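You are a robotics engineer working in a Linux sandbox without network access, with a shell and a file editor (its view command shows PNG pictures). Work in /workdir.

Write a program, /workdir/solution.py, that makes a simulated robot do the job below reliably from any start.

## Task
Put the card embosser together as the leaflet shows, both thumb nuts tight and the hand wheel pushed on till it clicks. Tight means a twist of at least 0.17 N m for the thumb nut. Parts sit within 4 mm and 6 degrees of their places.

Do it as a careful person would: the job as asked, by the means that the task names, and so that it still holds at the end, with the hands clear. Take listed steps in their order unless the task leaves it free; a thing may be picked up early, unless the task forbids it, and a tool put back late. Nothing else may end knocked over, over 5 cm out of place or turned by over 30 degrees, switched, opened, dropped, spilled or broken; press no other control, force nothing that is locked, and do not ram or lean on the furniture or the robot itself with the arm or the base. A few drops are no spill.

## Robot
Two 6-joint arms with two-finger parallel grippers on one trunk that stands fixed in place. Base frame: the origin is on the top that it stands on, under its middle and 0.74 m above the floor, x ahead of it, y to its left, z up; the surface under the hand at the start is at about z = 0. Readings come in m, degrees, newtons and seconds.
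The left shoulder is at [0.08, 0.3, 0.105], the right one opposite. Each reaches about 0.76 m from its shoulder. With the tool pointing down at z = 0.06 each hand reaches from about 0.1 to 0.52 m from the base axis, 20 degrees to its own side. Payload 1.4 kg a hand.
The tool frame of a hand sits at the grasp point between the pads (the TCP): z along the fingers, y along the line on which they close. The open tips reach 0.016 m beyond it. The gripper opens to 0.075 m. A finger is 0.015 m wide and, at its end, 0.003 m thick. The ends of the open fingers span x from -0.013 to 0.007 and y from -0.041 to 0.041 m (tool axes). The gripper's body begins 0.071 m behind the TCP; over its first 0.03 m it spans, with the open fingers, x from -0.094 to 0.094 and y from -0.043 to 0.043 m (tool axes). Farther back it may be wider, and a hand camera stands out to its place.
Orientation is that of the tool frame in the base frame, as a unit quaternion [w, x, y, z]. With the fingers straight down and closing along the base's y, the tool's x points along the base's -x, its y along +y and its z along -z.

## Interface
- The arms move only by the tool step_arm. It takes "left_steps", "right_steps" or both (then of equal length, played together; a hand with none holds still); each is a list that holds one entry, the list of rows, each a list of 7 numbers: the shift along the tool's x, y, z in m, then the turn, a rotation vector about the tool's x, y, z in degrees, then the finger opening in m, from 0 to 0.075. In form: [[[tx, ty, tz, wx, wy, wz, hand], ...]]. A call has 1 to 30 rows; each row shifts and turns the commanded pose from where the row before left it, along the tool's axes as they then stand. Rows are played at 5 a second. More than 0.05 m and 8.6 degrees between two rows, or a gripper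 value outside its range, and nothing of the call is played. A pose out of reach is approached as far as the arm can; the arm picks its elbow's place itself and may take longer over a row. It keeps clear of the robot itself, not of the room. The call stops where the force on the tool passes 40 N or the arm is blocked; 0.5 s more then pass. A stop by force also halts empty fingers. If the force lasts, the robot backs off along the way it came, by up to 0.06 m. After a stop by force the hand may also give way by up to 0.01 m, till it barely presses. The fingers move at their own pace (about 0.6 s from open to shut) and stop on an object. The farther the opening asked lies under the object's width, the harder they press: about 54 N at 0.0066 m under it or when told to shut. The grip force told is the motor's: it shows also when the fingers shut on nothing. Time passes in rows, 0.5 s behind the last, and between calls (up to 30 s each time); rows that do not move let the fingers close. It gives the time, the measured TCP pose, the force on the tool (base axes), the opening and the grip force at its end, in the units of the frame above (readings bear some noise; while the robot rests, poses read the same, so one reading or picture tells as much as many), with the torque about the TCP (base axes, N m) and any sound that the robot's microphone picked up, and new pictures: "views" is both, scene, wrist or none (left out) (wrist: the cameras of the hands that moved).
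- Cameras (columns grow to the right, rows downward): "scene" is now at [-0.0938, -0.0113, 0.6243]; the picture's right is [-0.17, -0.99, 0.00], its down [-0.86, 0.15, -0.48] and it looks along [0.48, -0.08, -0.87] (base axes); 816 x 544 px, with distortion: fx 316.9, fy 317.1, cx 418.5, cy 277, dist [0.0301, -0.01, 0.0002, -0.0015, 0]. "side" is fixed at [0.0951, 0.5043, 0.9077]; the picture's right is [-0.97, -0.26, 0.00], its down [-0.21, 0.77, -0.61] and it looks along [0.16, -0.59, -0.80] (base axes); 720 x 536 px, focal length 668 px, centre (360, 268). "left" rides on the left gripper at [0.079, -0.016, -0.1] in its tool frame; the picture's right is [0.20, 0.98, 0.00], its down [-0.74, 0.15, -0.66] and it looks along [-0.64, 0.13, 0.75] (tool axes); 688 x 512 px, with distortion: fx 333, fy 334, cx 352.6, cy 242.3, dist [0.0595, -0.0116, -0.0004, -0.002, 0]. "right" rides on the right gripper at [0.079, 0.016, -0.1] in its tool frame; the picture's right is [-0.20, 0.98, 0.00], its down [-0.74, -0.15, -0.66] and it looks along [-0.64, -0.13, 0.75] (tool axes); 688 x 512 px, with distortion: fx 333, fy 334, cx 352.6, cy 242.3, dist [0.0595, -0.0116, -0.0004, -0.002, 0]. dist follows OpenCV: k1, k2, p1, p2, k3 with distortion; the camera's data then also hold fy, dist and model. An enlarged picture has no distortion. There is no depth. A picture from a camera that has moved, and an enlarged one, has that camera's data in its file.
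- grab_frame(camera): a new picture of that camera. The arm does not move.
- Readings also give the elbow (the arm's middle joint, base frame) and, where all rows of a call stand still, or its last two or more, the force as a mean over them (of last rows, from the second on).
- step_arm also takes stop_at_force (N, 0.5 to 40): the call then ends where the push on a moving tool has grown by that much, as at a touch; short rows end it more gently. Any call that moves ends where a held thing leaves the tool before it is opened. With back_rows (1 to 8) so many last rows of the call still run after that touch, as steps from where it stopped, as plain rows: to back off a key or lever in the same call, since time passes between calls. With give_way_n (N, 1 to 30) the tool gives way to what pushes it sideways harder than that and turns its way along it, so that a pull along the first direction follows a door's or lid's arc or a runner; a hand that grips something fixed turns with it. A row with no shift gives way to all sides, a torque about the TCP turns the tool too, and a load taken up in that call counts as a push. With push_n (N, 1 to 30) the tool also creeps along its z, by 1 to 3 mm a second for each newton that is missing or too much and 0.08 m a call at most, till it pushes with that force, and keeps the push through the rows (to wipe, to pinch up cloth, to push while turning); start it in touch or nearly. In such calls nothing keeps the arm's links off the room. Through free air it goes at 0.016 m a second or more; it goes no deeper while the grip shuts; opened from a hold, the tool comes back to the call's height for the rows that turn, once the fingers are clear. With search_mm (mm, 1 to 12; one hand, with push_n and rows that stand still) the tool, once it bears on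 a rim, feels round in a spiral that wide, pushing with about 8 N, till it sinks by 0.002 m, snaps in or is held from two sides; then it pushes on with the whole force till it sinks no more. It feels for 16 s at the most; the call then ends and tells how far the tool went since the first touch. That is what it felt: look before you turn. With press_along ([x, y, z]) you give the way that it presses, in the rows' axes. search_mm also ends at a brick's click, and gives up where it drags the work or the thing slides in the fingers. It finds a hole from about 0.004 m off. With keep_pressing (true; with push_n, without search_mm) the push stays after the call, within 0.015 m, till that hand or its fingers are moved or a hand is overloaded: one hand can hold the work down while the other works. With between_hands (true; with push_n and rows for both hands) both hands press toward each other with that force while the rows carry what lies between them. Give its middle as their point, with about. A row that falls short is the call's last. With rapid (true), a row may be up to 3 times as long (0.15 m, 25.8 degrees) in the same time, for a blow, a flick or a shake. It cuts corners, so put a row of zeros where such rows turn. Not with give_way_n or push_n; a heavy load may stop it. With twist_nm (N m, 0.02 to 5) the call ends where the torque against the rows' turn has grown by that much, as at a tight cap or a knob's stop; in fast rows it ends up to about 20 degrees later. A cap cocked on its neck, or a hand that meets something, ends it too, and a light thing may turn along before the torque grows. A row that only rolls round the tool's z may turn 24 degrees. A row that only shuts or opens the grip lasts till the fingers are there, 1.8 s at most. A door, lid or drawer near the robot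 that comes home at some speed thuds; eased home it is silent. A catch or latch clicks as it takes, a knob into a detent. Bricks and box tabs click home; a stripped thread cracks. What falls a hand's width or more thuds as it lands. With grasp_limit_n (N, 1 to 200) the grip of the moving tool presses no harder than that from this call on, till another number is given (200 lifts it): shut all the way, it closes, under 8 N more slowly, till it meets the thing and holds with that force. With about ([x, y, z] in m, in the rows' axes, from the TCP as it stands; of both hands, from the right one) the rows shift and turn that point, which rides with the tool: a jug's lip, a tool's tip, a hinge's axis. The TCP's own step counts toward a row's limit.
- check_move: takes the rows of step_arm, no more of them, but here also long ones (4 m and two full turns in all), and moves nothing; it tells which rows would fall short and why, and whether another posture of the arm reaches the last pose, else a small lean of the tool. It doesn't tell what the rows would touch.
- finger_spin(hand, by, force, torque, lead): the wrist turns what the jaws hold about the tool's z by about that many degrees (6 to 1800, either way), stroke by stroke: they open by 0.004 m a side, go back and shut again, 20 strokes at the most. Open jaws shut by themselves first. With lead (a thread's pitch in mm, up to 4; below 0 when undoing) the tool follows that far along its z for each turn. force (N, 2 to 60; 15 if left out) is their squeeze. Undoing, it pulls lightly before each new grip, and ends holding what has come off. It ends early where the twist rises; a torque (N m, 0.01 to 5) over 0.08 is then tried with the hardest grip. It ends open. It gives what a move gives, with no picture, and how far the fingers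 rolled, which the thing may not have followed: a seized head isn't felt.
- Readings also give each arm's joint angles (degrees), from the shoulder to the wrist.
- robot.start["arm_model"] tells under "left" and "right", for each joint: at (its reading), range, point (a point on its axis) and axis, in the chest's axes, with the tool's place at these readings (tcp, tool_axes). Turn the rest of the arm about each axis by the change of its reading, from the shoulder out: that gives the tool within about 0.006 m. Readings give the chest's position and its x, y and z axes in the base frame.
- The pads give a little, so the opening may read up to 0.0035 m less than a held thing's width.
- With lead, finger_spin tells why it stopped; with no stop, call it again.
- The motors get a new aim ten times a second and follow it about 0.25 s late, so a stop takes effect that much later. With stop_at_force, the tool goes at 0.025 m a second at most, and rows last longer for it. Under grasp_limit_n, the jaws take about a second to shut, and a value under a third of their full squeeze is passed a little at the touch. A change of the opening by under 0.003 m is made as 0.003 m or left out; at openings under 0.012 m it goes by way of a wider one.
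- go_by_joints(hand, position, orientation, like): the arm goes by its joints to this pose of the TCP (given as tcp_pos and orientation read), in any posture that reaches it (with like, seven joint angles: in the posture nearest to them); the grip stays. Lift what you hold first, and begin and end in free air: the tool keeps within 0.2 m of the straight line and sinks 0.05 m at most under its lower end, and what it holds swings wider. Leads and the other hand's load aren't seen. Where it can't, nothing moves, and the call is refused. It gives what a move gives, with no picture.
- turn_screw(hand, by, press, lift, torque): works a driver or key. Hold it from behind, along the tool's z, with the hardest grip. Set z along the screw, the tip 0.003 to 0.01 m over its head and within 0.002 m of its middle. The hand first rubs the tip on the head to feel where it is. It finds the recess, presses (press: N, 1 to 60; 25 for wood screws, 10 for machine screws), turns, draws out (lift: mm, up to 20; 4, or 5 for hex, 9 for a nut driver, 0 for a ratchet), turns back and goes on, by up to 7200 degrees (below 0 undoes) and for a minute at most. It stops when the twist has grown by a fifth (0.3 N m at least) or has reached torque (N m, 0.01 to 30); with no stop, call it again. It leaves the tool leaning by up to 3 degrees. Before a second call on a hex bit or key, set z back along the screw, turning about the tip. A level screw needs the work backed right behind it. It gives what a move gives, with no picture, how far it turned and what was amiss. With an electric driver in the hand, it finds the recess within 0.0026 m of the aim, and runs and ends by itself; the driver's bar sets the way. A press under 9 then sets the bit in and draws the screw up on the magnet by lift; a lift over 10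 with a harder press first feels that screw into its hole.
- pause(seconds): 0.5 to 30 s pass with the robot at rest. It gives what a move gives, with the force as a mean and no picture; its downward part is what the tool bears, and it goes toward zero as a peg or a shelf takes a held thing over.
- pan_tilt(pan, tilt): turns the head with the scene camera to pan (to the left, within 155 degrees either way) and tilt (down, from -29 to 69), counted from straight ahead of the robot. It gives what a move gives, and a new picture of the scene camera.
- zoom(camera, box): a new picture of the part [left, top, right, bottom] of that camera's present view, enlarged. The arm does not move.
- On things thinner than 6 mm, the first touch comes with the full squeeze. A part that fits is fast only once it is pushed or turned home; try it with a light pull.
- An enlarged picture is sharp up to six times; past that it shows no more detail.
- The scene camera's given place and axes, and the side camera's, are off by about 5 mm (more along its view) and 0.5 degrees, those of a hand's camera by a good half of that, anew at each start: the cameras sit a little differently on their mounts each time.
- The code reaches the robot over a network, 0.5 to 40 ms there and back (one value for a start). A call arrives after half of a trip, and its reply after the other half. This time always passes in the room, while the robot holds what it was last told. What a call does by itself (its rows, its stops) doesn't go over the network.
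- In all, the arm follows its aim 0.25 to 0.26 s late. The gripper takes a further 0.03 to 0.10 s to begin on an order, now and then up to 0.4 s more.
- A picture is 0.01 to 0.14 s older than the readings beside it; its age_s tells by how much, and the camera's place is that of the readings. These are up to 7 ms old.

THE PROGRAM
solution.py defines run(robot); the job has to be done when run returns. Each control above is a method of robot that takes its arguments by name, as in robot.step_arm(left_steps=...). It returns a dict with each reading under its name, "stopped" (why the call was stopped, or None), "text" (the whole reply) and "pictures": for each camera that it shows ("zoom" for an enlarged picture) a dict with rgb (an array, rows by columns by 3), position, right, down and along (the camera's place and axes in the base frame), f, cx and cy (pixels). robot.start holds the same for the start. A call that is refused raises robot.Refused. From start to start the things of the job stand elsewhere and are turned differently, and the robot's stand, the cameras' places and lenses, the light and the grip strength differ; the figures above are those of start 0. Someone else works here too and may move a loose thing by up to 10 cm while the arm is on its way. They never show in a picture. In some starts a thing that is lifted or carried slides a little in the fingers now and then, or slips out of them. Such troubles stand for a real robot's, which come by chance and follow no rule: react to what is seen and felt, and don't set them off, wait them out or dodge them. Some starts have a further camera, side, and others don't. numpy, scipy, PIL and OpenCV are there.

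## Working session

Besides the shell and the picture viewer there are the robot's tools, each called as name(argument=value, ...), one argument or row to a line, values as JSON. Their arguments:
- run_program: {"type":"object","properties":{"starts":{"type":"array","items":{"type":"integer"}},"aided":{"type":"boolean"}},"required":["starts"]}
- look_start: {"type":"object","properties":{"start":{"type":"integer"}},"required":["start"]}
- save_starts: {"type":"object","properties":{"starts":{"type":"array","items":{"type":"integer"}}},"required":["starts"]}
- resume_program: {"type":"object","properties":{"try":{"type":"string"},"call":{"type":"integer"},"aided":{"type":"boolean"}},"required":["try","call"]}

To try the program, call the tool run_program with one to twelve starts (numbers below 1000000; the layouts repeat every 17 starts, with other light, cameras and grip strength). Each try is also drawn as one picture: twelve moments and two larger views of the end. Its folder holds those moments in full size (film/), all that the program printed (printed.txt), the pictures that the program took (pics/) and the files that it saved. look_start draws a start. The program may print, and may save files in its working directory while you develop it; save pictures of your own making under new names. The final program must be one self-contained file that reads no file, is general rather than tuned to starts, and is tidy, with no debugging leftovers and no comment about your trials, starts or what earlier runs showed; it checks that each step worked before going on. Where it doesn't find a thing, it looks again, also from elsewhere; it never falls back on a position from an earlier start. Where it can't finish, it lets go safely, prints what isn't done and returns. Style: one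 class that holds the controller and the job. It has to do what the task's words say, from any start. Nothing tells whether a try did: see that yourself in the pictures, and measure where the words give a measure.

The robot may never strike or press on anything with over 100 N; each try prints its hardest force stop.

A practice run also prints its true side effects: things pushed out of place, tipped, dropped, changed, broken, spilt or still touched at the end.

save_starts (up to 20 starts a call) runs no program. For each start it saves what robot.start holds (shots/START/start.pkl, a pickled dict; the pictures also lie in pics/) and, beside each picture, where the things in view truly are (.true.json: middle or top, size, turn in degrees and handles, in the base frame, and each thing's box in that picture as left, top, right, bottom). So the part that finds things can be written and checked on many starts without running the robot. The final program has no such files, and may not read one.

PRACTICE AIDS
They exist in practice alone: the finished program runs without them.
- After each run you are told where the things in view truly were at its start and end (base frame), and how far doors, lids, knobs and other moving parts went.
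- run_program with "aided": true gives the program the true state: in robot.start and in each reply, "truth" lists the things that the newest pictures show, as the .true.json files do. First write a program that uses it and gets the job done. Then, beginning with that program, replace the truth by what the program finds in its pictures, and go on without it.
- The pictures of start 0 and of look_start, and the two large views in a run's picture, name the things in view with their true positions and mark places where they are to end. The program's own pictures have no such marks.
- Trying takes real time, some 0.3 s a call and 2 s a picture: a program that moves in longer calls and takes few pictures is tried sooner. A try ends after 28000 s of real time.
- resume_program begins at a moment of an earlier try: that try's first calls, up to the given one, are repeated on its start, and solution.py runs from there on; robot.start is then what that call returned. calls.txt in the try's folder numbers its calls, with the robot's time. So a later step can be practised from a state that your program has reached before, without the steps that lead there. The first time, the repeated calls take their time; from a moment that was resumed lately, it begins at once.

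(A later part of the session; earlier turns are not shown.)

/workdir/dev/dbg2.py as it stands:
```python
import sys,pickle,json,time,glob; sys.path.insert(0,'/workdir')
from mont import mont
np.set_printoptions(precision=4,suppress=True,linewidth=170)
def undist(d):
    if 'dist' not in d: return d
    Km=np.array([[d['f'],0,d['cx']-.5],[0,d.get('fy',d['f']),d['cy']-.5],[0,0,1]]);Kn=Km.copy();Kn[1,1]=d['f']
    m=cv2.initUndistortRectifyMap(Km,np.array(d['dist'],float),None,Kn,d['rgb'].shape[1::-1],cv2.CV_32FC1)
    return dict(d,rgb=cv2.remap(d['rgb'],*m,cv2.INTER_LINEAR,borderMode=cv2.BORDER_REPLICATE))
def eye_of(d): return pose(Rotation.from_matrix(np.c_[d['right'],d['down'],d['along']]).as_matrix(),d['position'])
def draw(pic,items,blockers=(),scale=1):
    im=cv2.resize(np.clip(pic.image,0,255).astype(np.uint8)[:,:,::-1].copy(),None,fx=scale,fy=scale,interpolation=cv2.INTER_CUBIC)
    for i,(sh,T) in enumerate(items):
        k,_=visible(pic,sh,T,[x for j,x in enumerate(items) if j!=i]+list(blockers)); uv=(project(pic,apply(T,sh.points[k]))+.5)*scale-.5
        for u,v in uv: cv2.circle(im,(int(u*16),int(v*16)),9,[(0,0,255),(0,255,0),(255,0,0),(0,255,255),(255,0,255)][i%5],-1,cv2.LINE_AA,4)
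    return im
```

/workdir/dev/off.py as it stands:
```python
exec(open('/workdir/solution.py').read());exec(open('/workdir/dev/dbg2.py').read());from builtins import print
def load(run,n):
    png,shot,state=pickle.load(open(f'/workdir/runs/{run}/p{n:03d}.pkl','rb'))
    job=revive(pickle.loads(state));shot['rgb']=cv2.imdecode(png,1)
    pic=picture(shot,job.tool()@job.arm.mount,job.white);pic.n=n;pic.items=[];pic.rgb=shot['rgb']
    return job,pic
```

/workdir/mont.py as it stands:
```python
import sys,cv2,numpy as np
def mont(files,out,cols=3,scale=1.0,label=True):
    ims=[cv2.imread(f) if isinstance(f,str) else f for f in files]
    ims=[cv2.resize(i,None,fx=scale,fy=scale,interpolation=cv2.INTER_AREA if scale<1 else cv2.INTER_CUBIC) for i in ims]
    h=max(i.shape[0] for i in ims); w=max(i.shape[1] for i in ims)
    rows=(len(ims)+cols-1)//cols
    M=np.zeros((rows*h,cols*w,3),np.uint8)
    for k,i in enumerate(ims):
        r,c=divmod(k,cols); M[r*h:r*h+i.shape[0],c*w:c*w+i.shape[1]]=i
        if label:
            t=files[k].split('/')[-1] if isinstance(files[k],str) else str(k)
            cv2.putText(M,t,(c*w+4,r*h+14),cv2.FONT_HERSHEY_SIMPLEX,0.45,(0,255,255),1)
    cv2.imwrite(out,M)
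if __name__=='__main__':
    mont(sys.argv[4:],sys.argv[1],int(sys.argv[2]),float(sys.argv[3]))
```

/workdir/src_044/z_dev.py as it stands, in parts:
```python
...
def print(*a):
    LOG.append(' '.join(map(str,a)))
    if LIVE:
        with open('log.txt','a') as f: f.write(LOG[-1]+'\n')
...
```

run_program(
  starts=[0,1,3,4,65,53],
)

```text
start 0: the program ran to its end; ended at 520 s after 222 calls; force stops 0; side effects: none; picture: runs/045_start0/film.png
truly, at the start (base frame, m): rubber roller middle [0.409, -0.305, 0.022], turned 172.0 degrees; fluted roller middle [0.47, -0.324, 0.022], turned 172.0 degrees; bearing block middle [0.282, -0.304, 0.016], turned -98.0 degrees; pressure block middle [0.236, -0.297, 0.015], turned -98.0 degrees; bearing block middle [0.276, -0.348, 0.016], turned -98.0 degrees; pressure block middle [0.229, -0.341, 0.015], turned -98.0 degrees; bridge plate middle [0.347, -0.261, 0.018], turned -98.0 degrees; feed table middle [0.263, -0.218, 0.03], turned -98.0 degrees; thumb nut middle [0.271, -0.394, 0.013], turned -98.0 degrees; thumb nut middle [0.222, -0.387, 0.013], turned -98.0 degrees; hand wheel middle [0.329, -0.387, 0.032], turned -8.0 degrees; parts board middle [0.359, -0.303, 0.007], turned -98.0 degrees; tie ribbon middle [0.364, 0.105, 0.001]; leaflet middle [0.634, -0.27, 0.133], turned -90.0 degrees; leaflet middle [0.634, 0.16, 0.133], turned -90.0 degrees; leaflet middle [0.634, 0.59, 0.133], turned -90.0 degrees
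truly, at the end (base frame, m): rubber roller middle [0.409, -0.305, 0.022], turned 172.0 degrees; fluted roller middle [0.47, -0.324, 0.022], turned 172.0 degrees; bearing block middle [0.238, -0.103, 0.01], turned 179.0 degrees; pressure block middle [0.236, -0.297, 0.015], turned -98.0 degrees; bearing block middle [0.263, -0.137, 0.01], turned 31.0 degrees; pressure block middle [0.229, -0.341, 0.015], turned -98.0 degrees; bridge plate middle [0.347, -0.261, 0.018], turned -98.0 degrees; feed table middle [0.263, -0.218, 0.03], turned -98.0 degrees; thumb nut middle [0.271, -0.394, 0.013], turned -98.0 degrees; thumb nut middle [0.222, -0.387, 0.013], turned -98.0 degrees; hand wheel middle [0.329, -0.387, 0.032], turned -8.0 degrees; parts board middle [0.359, -0.303, 0.007], turned -98.0 degrees; tie ribbon middle [0.364, 0.105, 0.001]; leaflet middle [0.634, 0.59, 0.133], turned -90.0 degrees; leaflet middle [0.634, 0.16, 0.133], turned -90.0 degrees; leaflet middle [0.634, -0.27, 0.133], turned -90.0 degrees
== call 222 t 520 real 434 end unfitted ['feed table', 'rubber roller']

start 1: the program ran to its end; ended at 111 s after 46 calls; force stops 0; side effects: none; picture: runs/045_start1/film.png
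truly, at the start (base frame, m): rubber roller middle [0.406, -0.261, 0.022], turned -179.0 degrees; fluted roller middle [0.469, -0.27, 0.022], turned -179.0 degrees; bearing block middle [0.281, -0.28, 0.016], turned -89.0 degrees; pressure block middle [0.234, -0.281, 0.015], turned -89.0 degrees; bearing block middle [0.281, -0.325, 0.016], turned -89.0 degrees; pressure block middle [0.234, -0.326, 0.015], turned -89.0 degrees; bridge plate middle [0.338, -0.227, 0.018], turned -89.0 degrees; feed table middle [0.247, -0.199, 0.03], turned -89.0 degrees; thumb nut middle [0.284, -0.371, 0.013], turned -89.0 degrees; thumb nut middle [0.234, -0.372, 0.013], turned -89.0 degrees; hand wheel middle [0.34, -0.355, 0.032], turned 1.0 degrees; parts board middle [0.356, -0.267, 0.007], turned -89.0 degrees; tie ribbon middle [0.364, 0.105, 0.001]; leaflet middle [0.634, -0.27, 0.133], turned -90.0 degrees; leaflet middle [0.634, 0.16, 0.133], turned -90.0 degrees; leaflet middle [0.634, 0.59, 0.133], turned -90.0 degrees
truly, at the end (base frame, m): rubber roller middle [0.406, -0.261, 0.022], turned -179.0 degrees; fluted roller middle [0.469, -0.27, 0.022], turned -179.0 degrees; bearing block middle [0.281, -0.28, 0.016], turned -89.0 degrees; pressure block middle [0.234, -0.281, 0.015], turned -89.0 degrees; bearing block middle [0.281, -0.325, 0.016], turned -89.0 degrees; pressure block middle [0.234, -0.326, 0.015], turned -89.0 degrees; bridge plate middle [0.338, -0.227, 0.018], turned -89.0 degrees; feed table middle [0.247, -0.199, 0.03], turned -89.0 degrees; thumb nut middle [0.234, -0.111, 0.012], turned 30.0 degrees; thumb nut middle [0.234, -0.372, 0.013], turned -89.0 degrees; hand wheel middle [0.34, -0.355, 0.032], turned 1.0 degrees; parts board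 middle [0.356, -0.267, 0.007], turned -89.0 degrees; leaflet middle [0.634, -0.27, 0.133], turned -90.0 degrees; tie ribbon middle [0.364, 0.105, 0.001]; leaflet middle [0.634, 0.59, 0.133], turned -90.0 degrees; leaflet middle [0.634, 0.16, 0.133], turned -90.0 degrees
== call 46 t 107 real 181 end unfitted ['feed table', 'rubber roller']

start 3: the program ran to its end; ended at 397 s after 138 calls; force stops 0; side effects: none; picture: runs/045_start3/film.png
truly, at the start (base frame, m): rubber roller middle [0.395, -0.267, 0.022], turned -170.0 degrees; fluted roller middle [0.459, -0.266, 0.022], turned -170.0 degrees; bearing block middle [0.275, -0.305, 0.016], turned -80.0 degrees; pressure block middle [0.228, -0.313, 0.015], turned -80.0 degrees; bearing block middle [0.282, -0.349, 0.016], turned -80.0 degrees; pressure block middle [0.236, -0.357, 0.015], turned -80.0 degrees; bridge plate middle [0.323, -0.244, 0.018], turned -80.0 degrees; feed table middle [0.229, -0.229, 0.03], turned -80.0 degrees; thumb nut middle [0.292, -0.394, 0.013], turned -80.0 degrees; thumb nut middle [0.243, -0.403, 0.013], turned -80.0 degrees; hand wheel middle [0.345, -0.37, 0.032], turned 10.0 degrees; parts board middle [0.348, -0.28, 0.007], turned -80.0 degrees; tie ribbon middle [0.364, 0.105, 0.001]; leaflet middle [0.634, -0.27, 0.133], turned -90.0 degrees; leaflet middle [0.634, 0.16, 0.133], turned -90.0 degrees; leaflet middle [0.634, 0.59, 0.133], turned -90.0 degrees
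truly, at the end (base frame, m): rubber roller middle [0.395, -0.267, 0.022], turned -170.0 degrees; fluted roller middle [0.459, -0.266, 0.022], turned -170.0 degrees; bearing block middle [0.275, -0.305, 0.016], turned -80.0 degrees; pressure block middle [0.228, -0.313, 0.015], turned -80.0 degrees; bearing block middle [0.282, -0.349, 0.016], turned -80.0 degrees; pressure block middle [0.236, -0.357, 0.015], turned -80.0 degrees; bridge plate middle [0.323, -0.244, 0.018], turned -80.0 degrees; feed table middle [0.229, -0.229, 0.03], turned -80.0 degrees; thumb nut middle [0.292, -0.394, 0.013], turned -80.0 degrees; thumb nut middle [0.243, -0.403, 0.013], turned -80.0 degrees; hand wheel middle [0.24, -0.109, 0.009], turned -138.0 degrees; parts board middle [0.348, -0.28, 0.007], turned -80.0 degrees; tie ribbon middle [0.364, 0.105, 0.001]; leaflet middle [0.634, 0.59, 0.133], turned -90.0 degrees; leaflet middle [0.634, 0.16, 0.133], turned -90.0 degrees; leaflet middle [0.634, -0.27, 0.133], turned -90.0 degrees
== call 138 t 397 real 412 end unfitted ['feed table', 'rubber roller']

start 4: the program ran to its end; ended at 298 s after 124 calls; force stops 0; side effects: none; picture: runs/045_start4/film.png
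truly, at the start (base frame, m): rubber roller middle [0.392, -0.296, 0.022], turned -168.0 degrees; fluted roller middle [0.455, -0.293, 0.022], turned -168.0 degrees; bearing block middle [0.273, -0.339, 0.016], turned -78.0 degrees; pressure block middle [0.227, -0.348, 0.015], turned -78.0 degrees; bearing block middle [0.282, -0.383, 0.016], turned -78.0 degrees; pressure block middle [0.236, -0.392, 0.015], turned -78.0 degrees; bridge plate middle [0.319, -0.276, 0.018], turned -78.0 degrees; feed table middle [0.224, -0.265, 0.03], turned -78.0 degrees; thumb nut middle [0.293, -0.427, 0.013], turned -78.0 degrees; thumb nut middle [0.244, -0.438, 0.013], turned -78.0 degrees; hand wheel middle [0.345, -0.401, 0.032], turned 12.0 degrees; parts board middle [0.344, -0.311, 0.007], turned -78.0 degrees; tie ribbon middle [0.364, 0.105, 0.001]; leaflet middle [0.634, -0.27, 0.133], turned -90.0 degrees; leaflet middle [0.634, 0.16, 0.133], turned -90.0 degrees; leaflet middle [0.634, 0.59, 0.133], turned -90.0 degrees
truly, at the end (base frame, m): rubber roller middle [0.392, -0.296, 0.022], turned -168.0 degrees; fluted roller middle [0.455, -0.293, 0.022], turned -168.0 degrees; bearing block middle [0.273, -0.339, 0.016], turned -78.0 degrees; pressure block middle [0.227, -0.348, 0.015], turned -78.0 degrees; bearing block middle [0.282, -0.383, 0.016], turned -78.0 degrees; pressure block middle [0.236, -0.392, 0.015], turned -78.0 degrees; bridge plate middle [0.319, -0.276, 0.018], turned -78.0 degrees; feed table middle [0.213, -0.153, 0.043], turned -85.0 degrees; thumb nut middle [0.293, -0.427, 0.013], turned -78.0 degrees; thumb nut middle [0.244, -0.438, 0.013], turned -78.0 degrees; hand wheel middle [0.345, -0.401, 0.032], turned 12.0 degrees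; parts board middle [0.344, -0.311, 0.007], turned -78.0 degrees; tie ribbon middle [0.364, 0.105, 0.001]; leaflet middle [0.634, 0.59, 0.133], turned -90.0 degrees; leaflet middle [0.634, 0.16, 0.133], turned -90.0 degrees; leaflet middle [0.634, -0.27, 0.133], turned -90.0 degrees
EXC ValueError('matmul: Input operand 0 does not have enough dimensions (has 0, gufunc core with signature (n?,k),(k,m?)->(n?,m?) requires 1)')
== call 124 t 298 real 288 end unfitted ['feed table', 'rubber roller']

start 65: the program ran to its end; ended at 124 s after 42 calls; force stops 0; side effects: none; picture: runs/045_start65/film.png
truly, at the start (base frame, m): rubber roller middle [0.37, -0.283, 0.022], turned -179.0 degrees; fluted roller middle [0.433, -0.291, 0.022], turned -179.0 degrees; bearing block middle [0.245, -0.303, 0.016], turned -89.0 degrees; pressure block middle [0.198, -0.304, 0.015], turned -89.0 degrees; bearing block middle [0.246, -0.348, 0.016], turned -89.0 degrees; pressure block middle [0.199, -0.349, 0.015], turned -89.0 degrees; bridge plate middle [0.302, -0.249, 0.018], turned -89.0 degrees; feed table middle [0.211, -0.222, 0.03], turned -89.0 degrees; thumb nut middle [0.249, -0.394, 0.013], turned -89.0 degrees; thumb nut middle [0.199, -0.395, 0.013], turned -89.0 degrees; hand wheel middle [0.305, -0.377, 0.032], turned 1.0 degrees; parts board middle [0.321, -0.289, 0.007], turned -89.0 degrees; leaflet middle [0.584, -0.22, 0.133], turned -90.0 degrees; tie ribbon middle [0.314, 0.155, 0.001]; leaflet middle [0.584, 0.21, 0.133], turned -90.0 degrees; leaflet middle [0.584, 0.64, 0.133], turned -90.0 degrees
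truly, at the end (base frame, m): rubber roller middle [0.37, -0.283, 0.022], turned -179.0 degrees; fluted roller middle [0.433, -0.291, 0.022], turned -179.0 degrees; bearing block middle [0.245, -0.303, 0.016], turned -89.0 degrees; pressure block middle [0.198, -0.304, 0.015], turned -89.0 degrees; bearing block middle [0.246, -0.348, 0.016], turned -89.0 degrees; pressure block middle [0.199, -0.349, 0.015], turned -89.0 degrees; bridge plate middle [0.302, -0.249, 0.018], turned -89.0 degrees; feed table middle [0.211, -0.222, 0.03], turned -89.0 degrees; thumb nut middle [0.249, -0.394, 0.013], turned -89.0 degrees; thumb nut middle [0.184, -0.055, 0.007], turned 74.0 degrees; hand wheel middle [0.305, -0.377, 0.032], turned 1.0 degrees; tie ribbon middle [0.314, 0.155, 0.001]; parts board middle [0.321, -0.289, 0.007], turned -89.0 degrees; leaflet middle [0.584, 0.21, 0.133], turned -90.0 degrees; leaflet middle [0.584, 0.64, 0.133], turned -90.0 degrees; leaflet middle [0.584, -0.22, 0.133], turned -90.0 degrees
== call 42 t 124 real 168 end unfitted ['feed table', 'rubber roller']

start 53: the program ran to its end; ended at 120 s after 41 calls; force stops 0; side effects: none; picture: runs/045_start53/film.png
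truly, at the start (base frame, m): rubber roller middle [0.351, -0.272, 0.022], turned -173.0 degrees; fluted roller middle [0.415, -0.273, 0.022], turned -173.0 degrees; bearing block middle [0.229, -0.305, 0.016], turned -83.0 degrees; pressure block middle [0.182, -0.311, 0.015], turned -83.0 degrees; bearing block middle [0.235, -0.349, 0.016], turned -83.0 degrees; pressure block middle [0.188, -0.355, 0.015], turned -83.0 degrees; bridge plate middle [0.28, -0.246, 0.018], turned -83.0 degrees; feed table middle [0.187, -0.228, 0.03], turned -83.0 degrees; thumb nut middle [0.243, -0.395, 0.013], turned -83.0 degrees; thumb nut middle [0.193, -0.401, 0.013], turned -83.0 degrees; hand wheel middle [0.296, -0.373, 0.032], turned 7.0 degrees; parts board middle [0.303, -0.283, 0.007], turned -83.0 degrees; leaflet middle [0.584, -0.22, 0.133], turned -90.0 degrees; tie ribbon middle [0.314, 0.155, 0.001]; leaflet middle [0.584, 0.21, 0.133], turned -90.0 degrees; leaflet middle [0.584, 0.64, 0.133], turned -90.0 degrees
truly, at the end (base frame, m): rubber roller middle [0.351, -0.272, 0.022], turned -173.0 degrees; fluted roller middle [0.415, -0.273, 0.022], turned -173.0 degrees; bearing block middle [0.229, -0.305, 0.016], turned -83.0 degrees; pressure block middle [0.182, -0.311, 0.015], turned -83.0 degrees; bearing block middle [0.235, -0.349, 0.016], turned -83.0 degrees; pressure block middle [0.188, -0.355, 0.015], turned -83.0 degrees; bridge plate middle [0.28, -0.246, 0.018], turned -83.0 degrees; feed table middle [0.187, -0.228, 0.03], turned -83.0 degrees; thumb nut middle [0.243, -0.395, 0.013], turned -83.0 degrees; thumb nut middle [0.193, -0.073, 0.007], turned 21.0 degrees; hand wheel middle [0.296, -0.373, 0.032], turned 7.0 degrees; parts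 board middle [0.303, -0.283, 0.007], turned -83.0 degrees; tie ribbon middle [0.314, 0.155, 0.001]; leaflet middle [0.584, 0.21, 0.133], turned -90.0 degrees; leaflet middle [0.584, 0.64, 0.133], turned -90.0 degrees; leaflet middle [0.584, -0.22, 0.133], turned -90.0 degrees
== call 41 t 120 real 184 end unfitted ['feed table', 'rubber roller']
```

```bash
cd /workdir && for s in 0 1 3 4 65 53; do echo "--- $s"; awk '/== call|direct/{f=1} f' runs/045_start$s/log.txt | grep -v "search.*None\|grasp miss\|gripped\|moored\|^ *File" | sed 's/  */ /g' | cut -c1-200 | head -44; done
```

```text
--- 0
== call 17 t 27 real 75 tumble
 tumble plan 2.7
 see 40 bearing block NONE
 tumbled False wanted [234.8 -96.9 16.5] [109.2 28.6 19.3]
== call 40 t 94 real 114 right bearing block
 search 46 bearing block 8.7s match 0.72 colour 0.84 share 0.84 [ 276.2 -365.4 22.2] [-84.5 89.6 54.5]
 see 47 bearing block NONE
 search 47 bearing block 2.9s match 0.83 colour 1.00 share 1.00 [ 268.8 -351.8 16.1] [62.6 72.3 46.1]
 direct -99.0 [ 268.8 -351.8 16.1] [62.6 72.3 46.1] up [-0.33 0.94 -0.04]
 stage 1.9 ('[ 272.8 -348.5 27.6] [-21.1 -25.7 -5.2]', '[ 237.6 -101.8 3.6] [21.5 5.6 29. ]', '[235.1 -97.4 24.1] [-39.3 23. 114.2]')
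 see 49 bearing block NONE
 search 49 bearing block 2.4s match 0.85 colour 1.00 share 0.51 [ 288.3 -359.2 16.4] [-134.7 11.3 113.6]
== call 49 t 118 real 150 right bearing block
 direct -99.0 [ 288.3 -359.2 16.4] [-134.7 11.3 113.6] up [-0.98 0.04 -0.17]
 stage 3.8 ('[ 276.2 -357.1 28.7] [-2.8 -9.7 -7.6]', '[ 229.4 -104.9 11. ] [ 0.5 90. -0.5]', '[ 239.4 -105. 25.2] [-0. -0. -0.7]')
 search 69 bearing block 1.6s match 0.97 colour 0.98 share 1.00 [ 237.7 -106.3 17.8] [ -3.7 0.3 -179.8]
== call 69 t 160 real 189 right bearing block
 direct 3.9 [ 237.7 -106.3 17.8] [ -0. 0. -179.9] up [ 0. -0. 1.]
RESULT True
== call 69 t 160 real 189 tumble
 tumble plan 2.3
 search 71 bearing block 0.9s match 1.00 colour 1.00 share 1.00 [ 239.1 -104.7 19.9] [ 0.3 0.5 -0.4]
 see 89 bearing block NONE
 search 89 bearing block 1.7s match 0.92 colour 0.73 share 1.00 [ 231.7 -111.7 21.3] [44.8 91.2 85.2]
 tumbled [ 231.7 -111.7 21.3] [44.8 91.2 85.2] wanted [ 243.9 -113.1 10.2] [-69.4 40.6 102.8]
== call 89 t 197 real 212 right bearing block
 search 103 bearing block 3.9s match 0.96 colour 1.00 share 1.00 [236.2 -95.6 10.6] [88.7 23.2 20.4]
 search 104 bearing block 1.2s match 0.98 colour 1.00 share 1.00 [236.1 -97.9 8.1] [89.5 24.2 23. ]
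 direct -99.0 [236.1 -97.8 8.7] [89.2 24. 23.2] up [-0. 1. -0.03]
 stage 2.2 ('[ 238.3 -101.5 21.4] [-24.5 14.3 118.1]', '[ 237.5 -108.2 3.6] [-21.5 5.9 -30.3]', '[ 234.5 -113.3 23.3] [ 22.2 -39. 56.4]')
 see 114 bearing block NONE
== call 115 t 264 real 259 right bearing block
 search 129 bearing block 3.2s match 0.92 colour 1.00 share 1.00 [250.5 -99.4 16.3] [ 80. -46.5 -48.3]
 search 130 bearing block 1.0s match 0.96 colour 1.00 share 1.00 [ 246.2 -115.7 8. ] [ 27.4 -108.2 -110.9]
 direct -99.0 [ 246.2 -115.7 8. ] [ 29.6 -110.4 -110.4] up [0. 1. 0.]
 stage 2.0 ('[ 238.2 -101.8 20.8] [-26.1 15.1 117.8]', '[ 237.5 -108.2 3.6] [-21.5 5.9 -30.3]', '[ 234.5 -113.3 23.3] [ 22.2 -39. 56.4]')
 see 136 bearing block NONE
== call 137 t 316 real 298 right bearing block
 search 151 bearing block 3.2s match 0.96 colour 1.00 share 1.00 [ 245.3 -113.5 9.5] [ 25.7 -110.5 -112.4]
 search 152 bearing block 0.9s match 0.98 colour 1.00 share 1.00 [235.7 -99.6 4.8] [89.9 23.8 24.6]
 direct -99.0 [ 245.8 -116.1 8. ] [ 30.4 -108.4 -111.6] up [-0.01 1. 0.03]
 stage 2.2 ('[ 237.7 -102.7 21.3] [-25. 13.5 118.6]', '[ 237.5 -108.2 3.6] [-21.5 5.9 -30.3]', '[ 234.5 -113.3 23.3] [ 22.2 -39. 56.4]')
 search 155 bearing block 1.0s match 0.78 colour 0.73 share 1.00 [ 230.7 -112.5 6.8] [61.4 81. 81. ]
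 see 158 bearing block NONE
--- 1
== call 19 t 48 real 85 tumble
 tumble plan 2.8
 search 41 thumb nut 2.2s match 0.90 colour 0.75 share 1.00 [ 238.1 -113.3 18.3] [-84.4 77. 106.1]
 tumbled [ 238.2 -113.6 10.5] [-91.1 52.1 91.1] wanted [ 239.6 -104.9 11.6] [-82.3 47.5 96.4]
== call 41 t 97 real 122 right thumb nut
 search 45 thumb nut 8.8s match 0.92 colour 1.00 share 0.62 [ 233.8 -371.5 4. ] [-0.1 -0.3 -0. ]
 direct 4.0 [ 235.6 -377.8 6. ] [ 0.1 -0.1 0. ] up [0. 0. 1.]
RESULT True
== call 46 t 107 real 138 tumble
 tumble plan -0.4
 tumble plan -0.4
 tumble plan -0.4
 tumble plan -0.6
 tumble plan -99.0
 tumble plan -99.0
 tumble plan -99.0
 tumble plan -99.0
no tumble
== call 46 t 107 real 181 end
--- 3
== call 17 t 27 real 72 tumble
 tumble plan 2.2
 see 19 hand wheel NONE
 search 19 hand wheel 1.4s match 0.93 colour 1.00 share 1.00 [ 340.5 -380. 32. ] [-0.7 -0.1 9.1]
 search 40 hand wheel 3.4s match 0.97 colour 1.00 share 1.00 [ 237.3 -117. 13.1] [58.3 98.3 85.3]
 tumbled [ 238.5 -116.6 12.1] [ 29.7 -110.1 -110.1] wanted [ 234.4 -106.4 12.1] [ 26.9 -102. -117.3]
== call 40 t 104 real 135 right hand wheel
 search 52 hand wheel 5.5s match 0.80 colour 1.00 share 1.00 [ 238.3 -123. 8.3] [89.2 0.1 -0.1]
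 search 53 hand wheel 1.0s match 0.93 colour 1.00 share 1.00 [ 242.1 -119. 7.2] [89.5 0.2 -0.2]
 direct -99.0 [ 242.1 -118.9 7.2] [89.5 0.2 -0.2] up [-0. 1. 0.01]
 stage 2.1 ('[ 242.2 -118.8 19.9] [-0.2 0.6 90. ]', '[ 234.4 -106.4 8.9] [90. -0.3 -0.3]', '[ 234.4 -106.4 21.6] [ 0. 0. 89.6]')
 search 55 hand wheel 1.2s match 0.89 colour 1.00 share 1.00 [ 239.5 -117.5 9.3] [90. -0. 0.]
 search 73 hand wheel 1.0s match 0.92 colour 1.00 share 1.00 [ 233.2 -109.8 10.8] [89.5 0.1 -0.1]
== call 73 t 194 real 238 right hand wheel
 direct -99.0 [ 233.2 -109.7 10.7] [89.6 -0. -0.1] up [-0. 1. 0.01]
 stage 1.6 ('[ 230.4 -117.3 20.5] [ 24.1 -34.5 67. ]', '[ 234.4 -106.4 26. ] [ 7.8 2.1 29.5]', '[230.2 -99. 35.4] [-43.5 25.3 113.3]')
 search 75 hand wheel 1.4s match 0.89 colour 1.00 share 1.00 [ 235. -108.4 9.8] [90.2 0.1 -0.1]
 search 93 hand wheel 1.2s match 0.99 colour 1.00 share 1.00 [ 240.7 -107.7 29. ] [-6.6 24.4 29.8]
== call 93 t 237 real 271 right hand wheel
 direct 3.3 [ 240.7 -107.6 29. ] [-0.7 2.5 30.3] up [-0.04 -0. 1. ]
RESULT True
== call 93 t 237 real 271 tumble
 tumble plan 2.2
 search 95 hand wheel 1.0s match 0.88 colour 1.00 share 1.00 [ 241.2 -109.7 24.2] [-7.6 24. 29.7]
 search 113 hand wheel 1.0s match 0.91 colour 1.00 share 1.00 [ 236.6 -116.7 12.7] [-88.1 -28.4 42.3]
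 tumbled [ 237.6 -115.9 12.3] [-87.7 -23.7 23.8] wanted [ 234.4 -106.4 12.1] [-80. -21.1 24.3]
== call 113 t 282 real 300 right hand wheel
 search 125 hand wheel 2.3s match 0.79 colour 1.00 share 1.00 [ 237.4 -122.4 8.3] [-90.8 0.1 0.1]
 search 126 hand wheel 1.0s match 0.76 colour 1.00 share 1.00 [ 242.2 -126.3 14.5] [-91.7 -0.6 -0.6]
 direct -99.0 [ 241.3 -118.2 6.9] [-90.5 0.1 0.1] up [-0. -1. -0.01]
 stage 0.6 ('[ 240.2 -111.8 17.8] [-26.4 22.5 97.4]', '[ 234.4 -106.4 26. ] [ -6.3 6.3 -90.3]', '[ 224.4 -106.3 33.8] [ -0.2 -52. -0.4]')
 search 128 hand wheel 1.0s match 0.89 colour 1.00 share 1.00 [ 236.9 -118.5 14.3] [ -13.4 -107.4 128.2]
== call 128 t 342 real 359 right hand wheel
 direct -99.0 [ 236.9 -118.5 14.3] [ -13.4 -107.4 128.2] up [ 0.02 -0.98 0.18]
 stage 3.1 ('[ 233. -126.6 23.3] [ 24.6 -40.3 61.8]', '[ 234.4 -106.4 25.5] [ -0. -0. -150.4]', '[ 230.8 -100.1 35.9] [-36.3 21.2 115.2]')
 search 130 hand wheel 1.0s match 0.93 colour 1.00 share 1.00 [ 238.2 -114.9 9.6] [-89.7 -0.3 -0.3]
== call 130 t 352 real 368 right hand wheel
 direct -99.0 [ 238.2 -114.9 9.6] [-90. 0. -0.] up [ 0. -1. 0.]
 stage 1.9 ('[ 237. -107.8 20. ] [-30.4 25.5 96.5]', '[ 234.4 -106.4 26. ] [ -7.8 2.1 -30.4]', '[ 229.7 -114.4 34.7] [ 24.4 -42.6 56.1]')
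 search 132 hand wheel 1.0s match 0.92 colour 1.00 share 1.00 [ 237.1 -117.9 11.1] [-49.6 -82.9 97.6]
== call 132 t 364 real 379 right hand wheel
 direct -99.0 [ 237.1 -117.9 11.1] [-49.6 -82.9 97.6] up [-0.04 -0.99 0.14]
 stage 2.1 ('[ 232. -122.1 21.9] [ 10.6 -30.5 39.6]', '[ 234.4 -106.4 26. ] [ -2.8 10.5 -150.1]', '[230.2 -99. 35.4] [-43.5 25.3 113.3]')
 search 134 hand wheel 1.1s match 0.95 colour 0.98 share 1.00 [ 238.9 -113.9 9.7] [-89.5 -0.1 -0.1]
--- 4
== call 19 t 46 real 78 tumble
 tumble plan 4.0
 tumbled [238.3 -71.3 43.4] [90.3 -1. -0.5] wanted [238.5 -74.1 43. ] [90. 0.4 0.4]
== call 40 t 92 real 107 right feed table
 search 51 feed table 8.7s match 0.83 colour 0.75 share 0.79 [231.6 -78.2 37.3] [87.7 1.4 1.6]
 search 52 feed table 3.0s match 0.81 colour 1.00 share 0.83 [237.1 -72.8 35.2] [87. -0.1 -0.6]
 direct -5.9 [237.3 -74.3 37.1] [89.2 -0.2 -0.7] up [-0.01 1. 0.01]
 stage 3.8 ('[ 237.3 -107.7 82.7] [ 53.6 -53.7 77.2]', '[238.7 -98.1 -0.1] [ 0. 0. 30.6]', '[215.7 -59.2 34. ] [-21. 12. 119.1]')
 see 54 feed table NONE
== call 54 t 133 real 167 right feed table
 search 65 feed table 5.6s match 0.73 colour 0.84 share 0.81 [232.5 -88.8 42.5] [88.4 2.1 1.9]
 search 66 feed table 1.4s match 0.82 colour 1.00 share 0.85 [237.4 -74.2 34.2] [87.7 0.1 0. ]
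 direct -6.0 [237.7 -74.5 36.6] [89.3 -0. -0.3] up [-0. 1. 0.01]
 stage 3.8 ('[ 237.7 -107.9 82.2] [ 53.8 -53.7 77.6]', '[238.7 -98.1 -0.1] [ 0. 0. 30.6]', '[215.7 -59.2 34. ] [-21. 12. 119.1]')
 see 68 feed table NONE
== call 68 t 173 real 204 right feed table
 search 79 feed table 5.1s match 0.79 colour 0.75 share 0.79 [227.3 -77.4 35.7] [88.1 5.6 5.7]
 search 80 feed table 1.2s match 0.84 colour 0.78 share 0.84 [238.9 -71.9 34.1] [86.3 -0.3 -0.4]
 direct -99.0 [239.1 -74. 36.7] [89.4 -0.2 -0.4] up [-0. 1. 0.01]
 stage 3.8 ('[ 238.9 -107.6 82.3] [ 53.7 -53.9 77.4]', '[238.7 -98.1 -0.1] [ 0. 0. 30.6]', '[215.7 -59.2 34. ] [-21. 12. 119.1]')
 search 100 feed table 1.5s match 0.84 colour 1.00 share 0.65 [ 240.8 -101.3 2.5] [ 0.4 0. -147.5]
== call 100 t 245 real 259 right feed table
 direct 4.0 [ 240.7 -101.4 2.6] [ 0. -0.1 32.5] up [ 0. -0. 1.]
RESULT True
== call 100 t 245 real 259 tumble
 tumble plan 4.0
 search 102 feed table 1.2s match 0.73 colour 0.79 share 0.77 [ 242.8 -107.3 4.7] [-12.1 -1.4 32.9]
 tumbled [233.6 -72.6 42.9] [90.2 0.8 1.1] wanted [238.5 -74.1 43. ] [90. 0.4 0.4]
 tumble plan 2.9
 see 124 feed table NONE
Traceback (most recent call last):
ValueError: matmul: Input operand 0 does not have enough dimensions (has 0, gufunc core with signature (n?,k),(k,m?)->(n?,m?) requires 1)

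--- 65
== call 19 t 48 real 81 right thumb nut
 direct -0.3 [ 200.1 -399.5 4.7] [-0. -0. -0.] up [ 0. -0. 1.]
 stage -0.3 ('[ 202.1 -398.9 25.7] [-1.3 9.9 15. ]', '[190.1 -55.1 1.5] [ 14.1 -0.1 178.9]', '[191.3 -55.1 22.6] [ -1.6 0. 179.5]')
 search 42 thumb nut 0.9s match 1.00 colour 1.00 share 1.00 [191.4 -59.5 0.2] [-0.2 -2.3 -0. ]
== call 42 t 124 real 167 right thumb nut
 direct 2.3 [191.4 -59.5 0.2] [-0. -0. -0.] up [ 0. -0. 1.]
RESULT True
== call 42 t 124 real 168 end
--- 53
== call 19 t 49 real 87 right thumb nut
 direct -2.7 [ 196.6 -405.2 3.3] [ 0. 0. -0.] up [-0. 0. 1.]
 stage 0.9 ('[ 199.3 -395.2 21.2] [-41. -31.4 -98.9]', '[203.3 -71.6 0. ] [ 0. 0. -0.4]', '[192.9 -71.5 17.9] [ -0.2 -45. -0.4]')
 search 41 thumb nut 1.8s match 0.98 colour 0.98 share 1.00 [200.2 -74.3 0.5] [0. 1.1 0. ]
== call 41 t 120 real 179 right thumb nut
 direct 1.9 [200.3 -74.3 0.5] [ 0. 0.9 -0.3] up [-0.02 0. 1. ]
RESULT True
== call 41 t 120 real 184 end
```

```bash
cd /workdir && R=runs/045_start0; python3 mont.py v/a.png 3 0.75 $R/o040.jpg $R/o047.jpg $R/o089.jpg $R/o104.jpg $R/o111.jpg $R/o114.jpg $R/o136.jpg runs/045_start3/o128.jpg runs/045_start4/o054.jpg 2>&1 | tail -1; ls $R/o1[01]*
```

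```text
runs/045_start0/o101.jpg
runs/045_start0/o103.jpg
runs/045_start0/o104.jpg
runs/045_start0/o107.jpg
runs/045_start0/o110.jpg
runs/045_start0/o112.jpg
runs/045_start0/o114.jpg
runs/045_start0/o119.jpg
```

```bash
cd /workdir && R=runs/045_start0; python3 mont.py v/a.png 3 0.75 $R/o040.jpg $R/o047.jpg $R/o089.jpg $R/o104.jpg $R/o112.jpg $R/o114.jpg $R/o136.jpg runs/045_start3/o128.jpg runs/045_start4/o054.jpg 2>&1 | tail -1; awk '/== call 89/{f=1} f' $R/log.txt | grep -v "search.*None" | head -14 | cut -c1-150
```

```text
== call 89 t 197 real 212 right bearing block
   search 103 bearing block 3.9s match 0.96 colour 1.00 share 1.00 [236.2 -95.6  10.6] [88.7 23.2 20.4]
   search 104 bearing block 1.2s match 0.98 colour 1.00 share 1.00 [236.1 -97.9   8.1] [89.5 24.2 23. ]
  direct -99.0 [236.1 -97.8   8.7] [89.2 24.  23.2] up [-0.    1.   -0.03]
  stage 2.2 ('[ 238.3 -101.5   21.4] [-24.5  14.3 118.1]', '[ 237.5 -108.2    3.6] [-21.5   5.9 -30.3]', '[ 234.5 -113.3   23.3] [ 22.2 -39.   56.4]')
  grasp miss [ 2.4  1.6 -4.1] [0.7 1.5 0.4]
  grasp miss [ 0.2 -0.7  3.4] [-1.  -1.6 -0.3]
   see 114 bearing block NONE
== call 115 t 264 real 259 right bearing block
   search 129 bearing block 3.2s match 0.92 colour 1.00 share 1.00 [250.5 -99.4  16.3] [ 80.  -46.5 -48.3]
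   search 130 bearing block 1.0s match 0.96 colour 1.00 share 1.00 [ 246.2 -115.7    8. ] [  27.4 -108.2 -110.9]
  direct -99.0 [ 246.2 -115.7    8. ] [  29.6 -110.4 -110.4] up [0. 1. 0.]
  stage 2.0 ('[ 238.2 -101.8   20.8] [-26.1  15.1 117.8]', '[ 237.5 -108.2    3.6] [-21.5   5.9 -30.3]', '[ 234.5 -113.3   23.3] [ 22.2 -39.   56.4]')
   see 136 bearing block NONE
```

View /workdir/v/a.png

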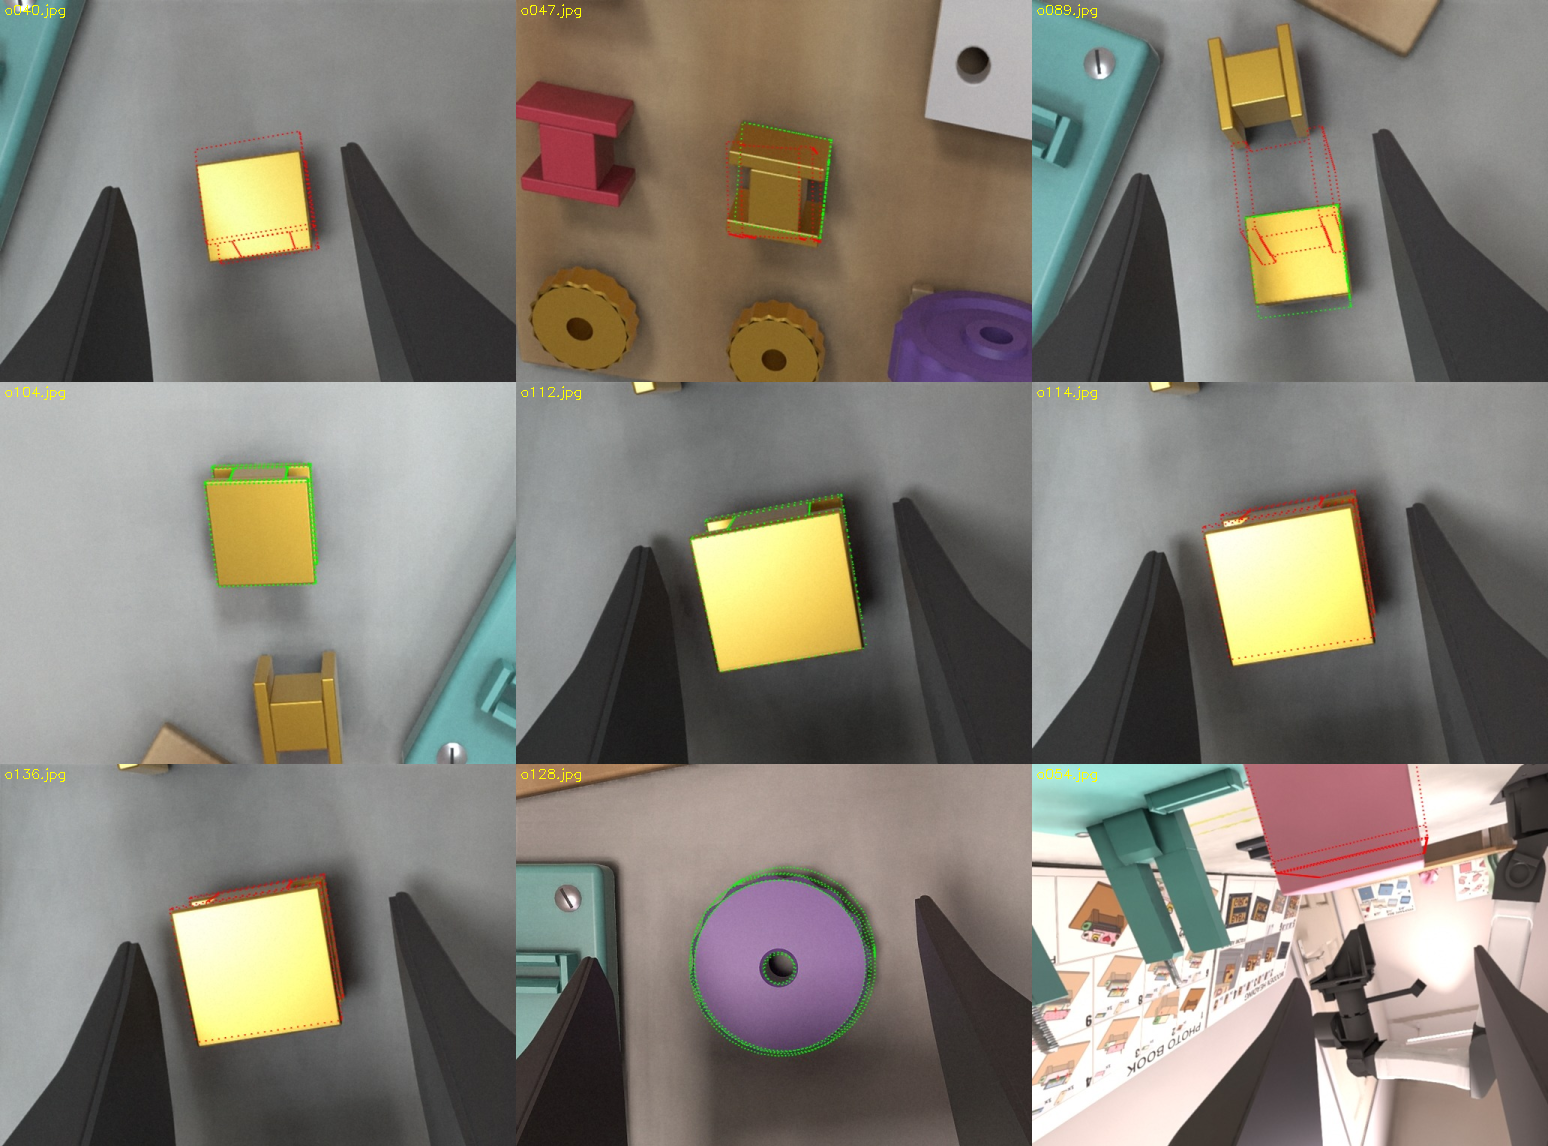

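```bash
cd /workdir && for s in 0 1; do grep "search" runs/045_start$s/log.txt | head -16 | grep -v "None\|frame" | cut -c1-120; echo; done; cd dev; cat > t62.py <<'E'
exec(open('/workdir/dev/off.py').read())
for run,n,pts in (('045_start0',114,[(300,190),(330,250),(380,310),(420,330)]),('045_start0',40,[(300,250),(350,290),(390,320)]),('045_start0',89,[(310,310),(350,350),(390,380)])):
    j,pic=load(run,n)
    print(n,pic.white.round(2),[(pic.rgb[v,u].tolist(),pic.tone[v,u].round(2).tolist()) for u,v in pts])
E
python3 t62.py
```

```text
   search 17 rubber roller 11.0s match 0.88 colour 1.00 share 0.73 [ 408.9 -324.4   16.9] [  0.3   3.1 169.7]
   search 17 bridge plate 12.9s match 0.98 colour 1.00 share 0.93 [ 348.9 -268.2   12.4] [-0.4 -1.3 -9.5]
   search 17 fluted roller 11.8s match 0.76 colour 0.95 share 1.00 [ 467.5 -333.7   18. ] [-0.2  0.  -4.6]
   search 17 feed table 3.9s match 0.86 colour 1.00 share 0.76 [ 264.3 -224.1    2.4] [-0.3  0.5 -9.3]
   search 17 hand wheel 2.2s match 0.84 colour 1.00 share 0.47 [ 328.  -393.7   30.2] [ 0.2 -0.  -8.6]
   search 17 bearing block 1.7s match 0.97 colour 1.00 share 1.00 [ 282.5 -311.6    1. ] [-0.5  0.3 -9.9]
   search 17 bearing block 1.7s match 0.93 colour 1.00 share 1.00 [ 275.2 -356.6    1.4] [-0.6 -0.1 -9.1]
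   search 17 pressure block 1.5s match 0.86 colour 1.00 share 1.00 [ 236.4 -302.7    3. ] [-0.2  0.2 -9.7]
   search 17 pressure block 1.5s match 0.84 colour 1.00 share 1.00 [ 228.6 -348.1    2.5] [ -0.8   0.4 -10.1]
   search 17 thumb nut 1.2s match 0.98 colour 1.00 share 1.00 [ 269.5 -402.5    2. ] [-0.1  0.1 -0. ]
   search 17 thumb nut 1.2s match 0.95 colour 1.00 share 1.00 [ 221.1 -390.3    5.6] [-0.7  0.1 -0. ]
   search 46 bearing block 8.7s match 0.72 colour 0.84 share 0.84 [ 276.2 -365.4   22.2] [-84.5  89.6  54.5]
   search 47 bearing block 2.9s match 0.83 colour 1.00 share 1.00 [ 268.8 -351.8   16.1] [62.6 72.3 46.1]

   search 17 rubber roller 12.1s match 0.80 colour 0.95 share 1.00 [ 407.1 -274.8   18. ] [-2.4 -0.  -0.5]
   search 17 bridge plate 15.2s match 1.00 colour 1.00 share 0.66 [ 339.1 -229.6   12.6] [-0.5 -0.2  0. ]
   search 17 fluted roller 12.8s match 0.96 colour 1.00 share 1.00 [ 470.1 -275.3   18.8] [ 0.2 -0.   0.4]
   search 17 feed table 3.5s match 0.87 colour 1.00 share 0.50 [ 249.  -199.6    3.2] [-0.6  0.  -0.2]
   search 17 bearing block 1.9s match 0.98 colour 1.00 share 1.00 [ 280.3 -283.5    1.2] [-1.3  0.2 -0.9]
   search 17 bearing block 1.7s match 0.96 colour 1.00 share 1.00 [ 280.3 -329.     1.9] [-0.7  0.1 -0.5]
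   search 17 pressure block 1.4s match 0.85 colour 1.00 share 1.00 [ 232.9 -328.8    2.5] [-0.8  0.2 -0.3]
   search 17 pressure block 1.4s match 0.82 colour 1.00 share 1.00 [ 233.  -283.     2.3] [-0.8  0.1  0. ]
   search 17 thumb nut 1.3s match 0.98 colour 1.00 share 1.00 [ 282.3 -374.3    4. ] [-0.7 -0.3 -0. ]
   search 17 thumb nut 0.8s match 0.95 colour 1.00 share 1.00 [ 232.2 -373.5    5.1] [-0.6  0.1  0. ]
   search 19 hand wheel 1.0s match 0.73 colour 1.00 share 1.00 [ 338.5 -358.5   29.8] [-0.9 -0.   1.5]
   search 41 thumb nut 2.2s match 0.90 colour 0.75 share 1.00 [ 238.1 -113.3   18.3] [-84.4  77.  106.1]
   search 45 thumb nut 8.8s match 0.92 colour 1.00 share 0.62 [ 233.8 -371.5    4. ] [-0.1 -0.3 -0. ]

114 [-0.01 -0.01  5.2 ] [([190, 160, 85], [0.1599999964237213, -0.5299999713897705, -0.15000000596046448]), ([255, 255, 191], [0.009999999776482582, -0.2800000011920929, 0.25999999046325684]), ([255, 255, 132], [0.009999999776482582, -0.6399999856948853, 0.18000000715255737]), ([255, 230, 100], [0.10000000149011612, -0.8100000023841858, 0.09000000357627869])]
40 [-0.01 -0.01  5.2 ] [([247, 253, 164], [-0.019999999552965164, -0.4099999964237213, 0.2199999988079071]), ([252, 251, 152], [0.009999999776482582, -0.49000000953674316, 0.1899999976158142]), ([250, 235, 123], [0.05999999865889549, -0.6200000047683716, 0.11999999731779099])]
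89 [-0.01 -0.01  5.2 ] [([229, 190, 77], [0.1899999976158142, -0.8799999952316284, -0.09000000357627869]), ([253, 234, 110], [0.07999999821186066, -0.7300000190734863, 0.10999999940395355]), ([254, 246, 122], [0.03999999910593033, -0.6700000166893005, 0.15000000596046448])]
```

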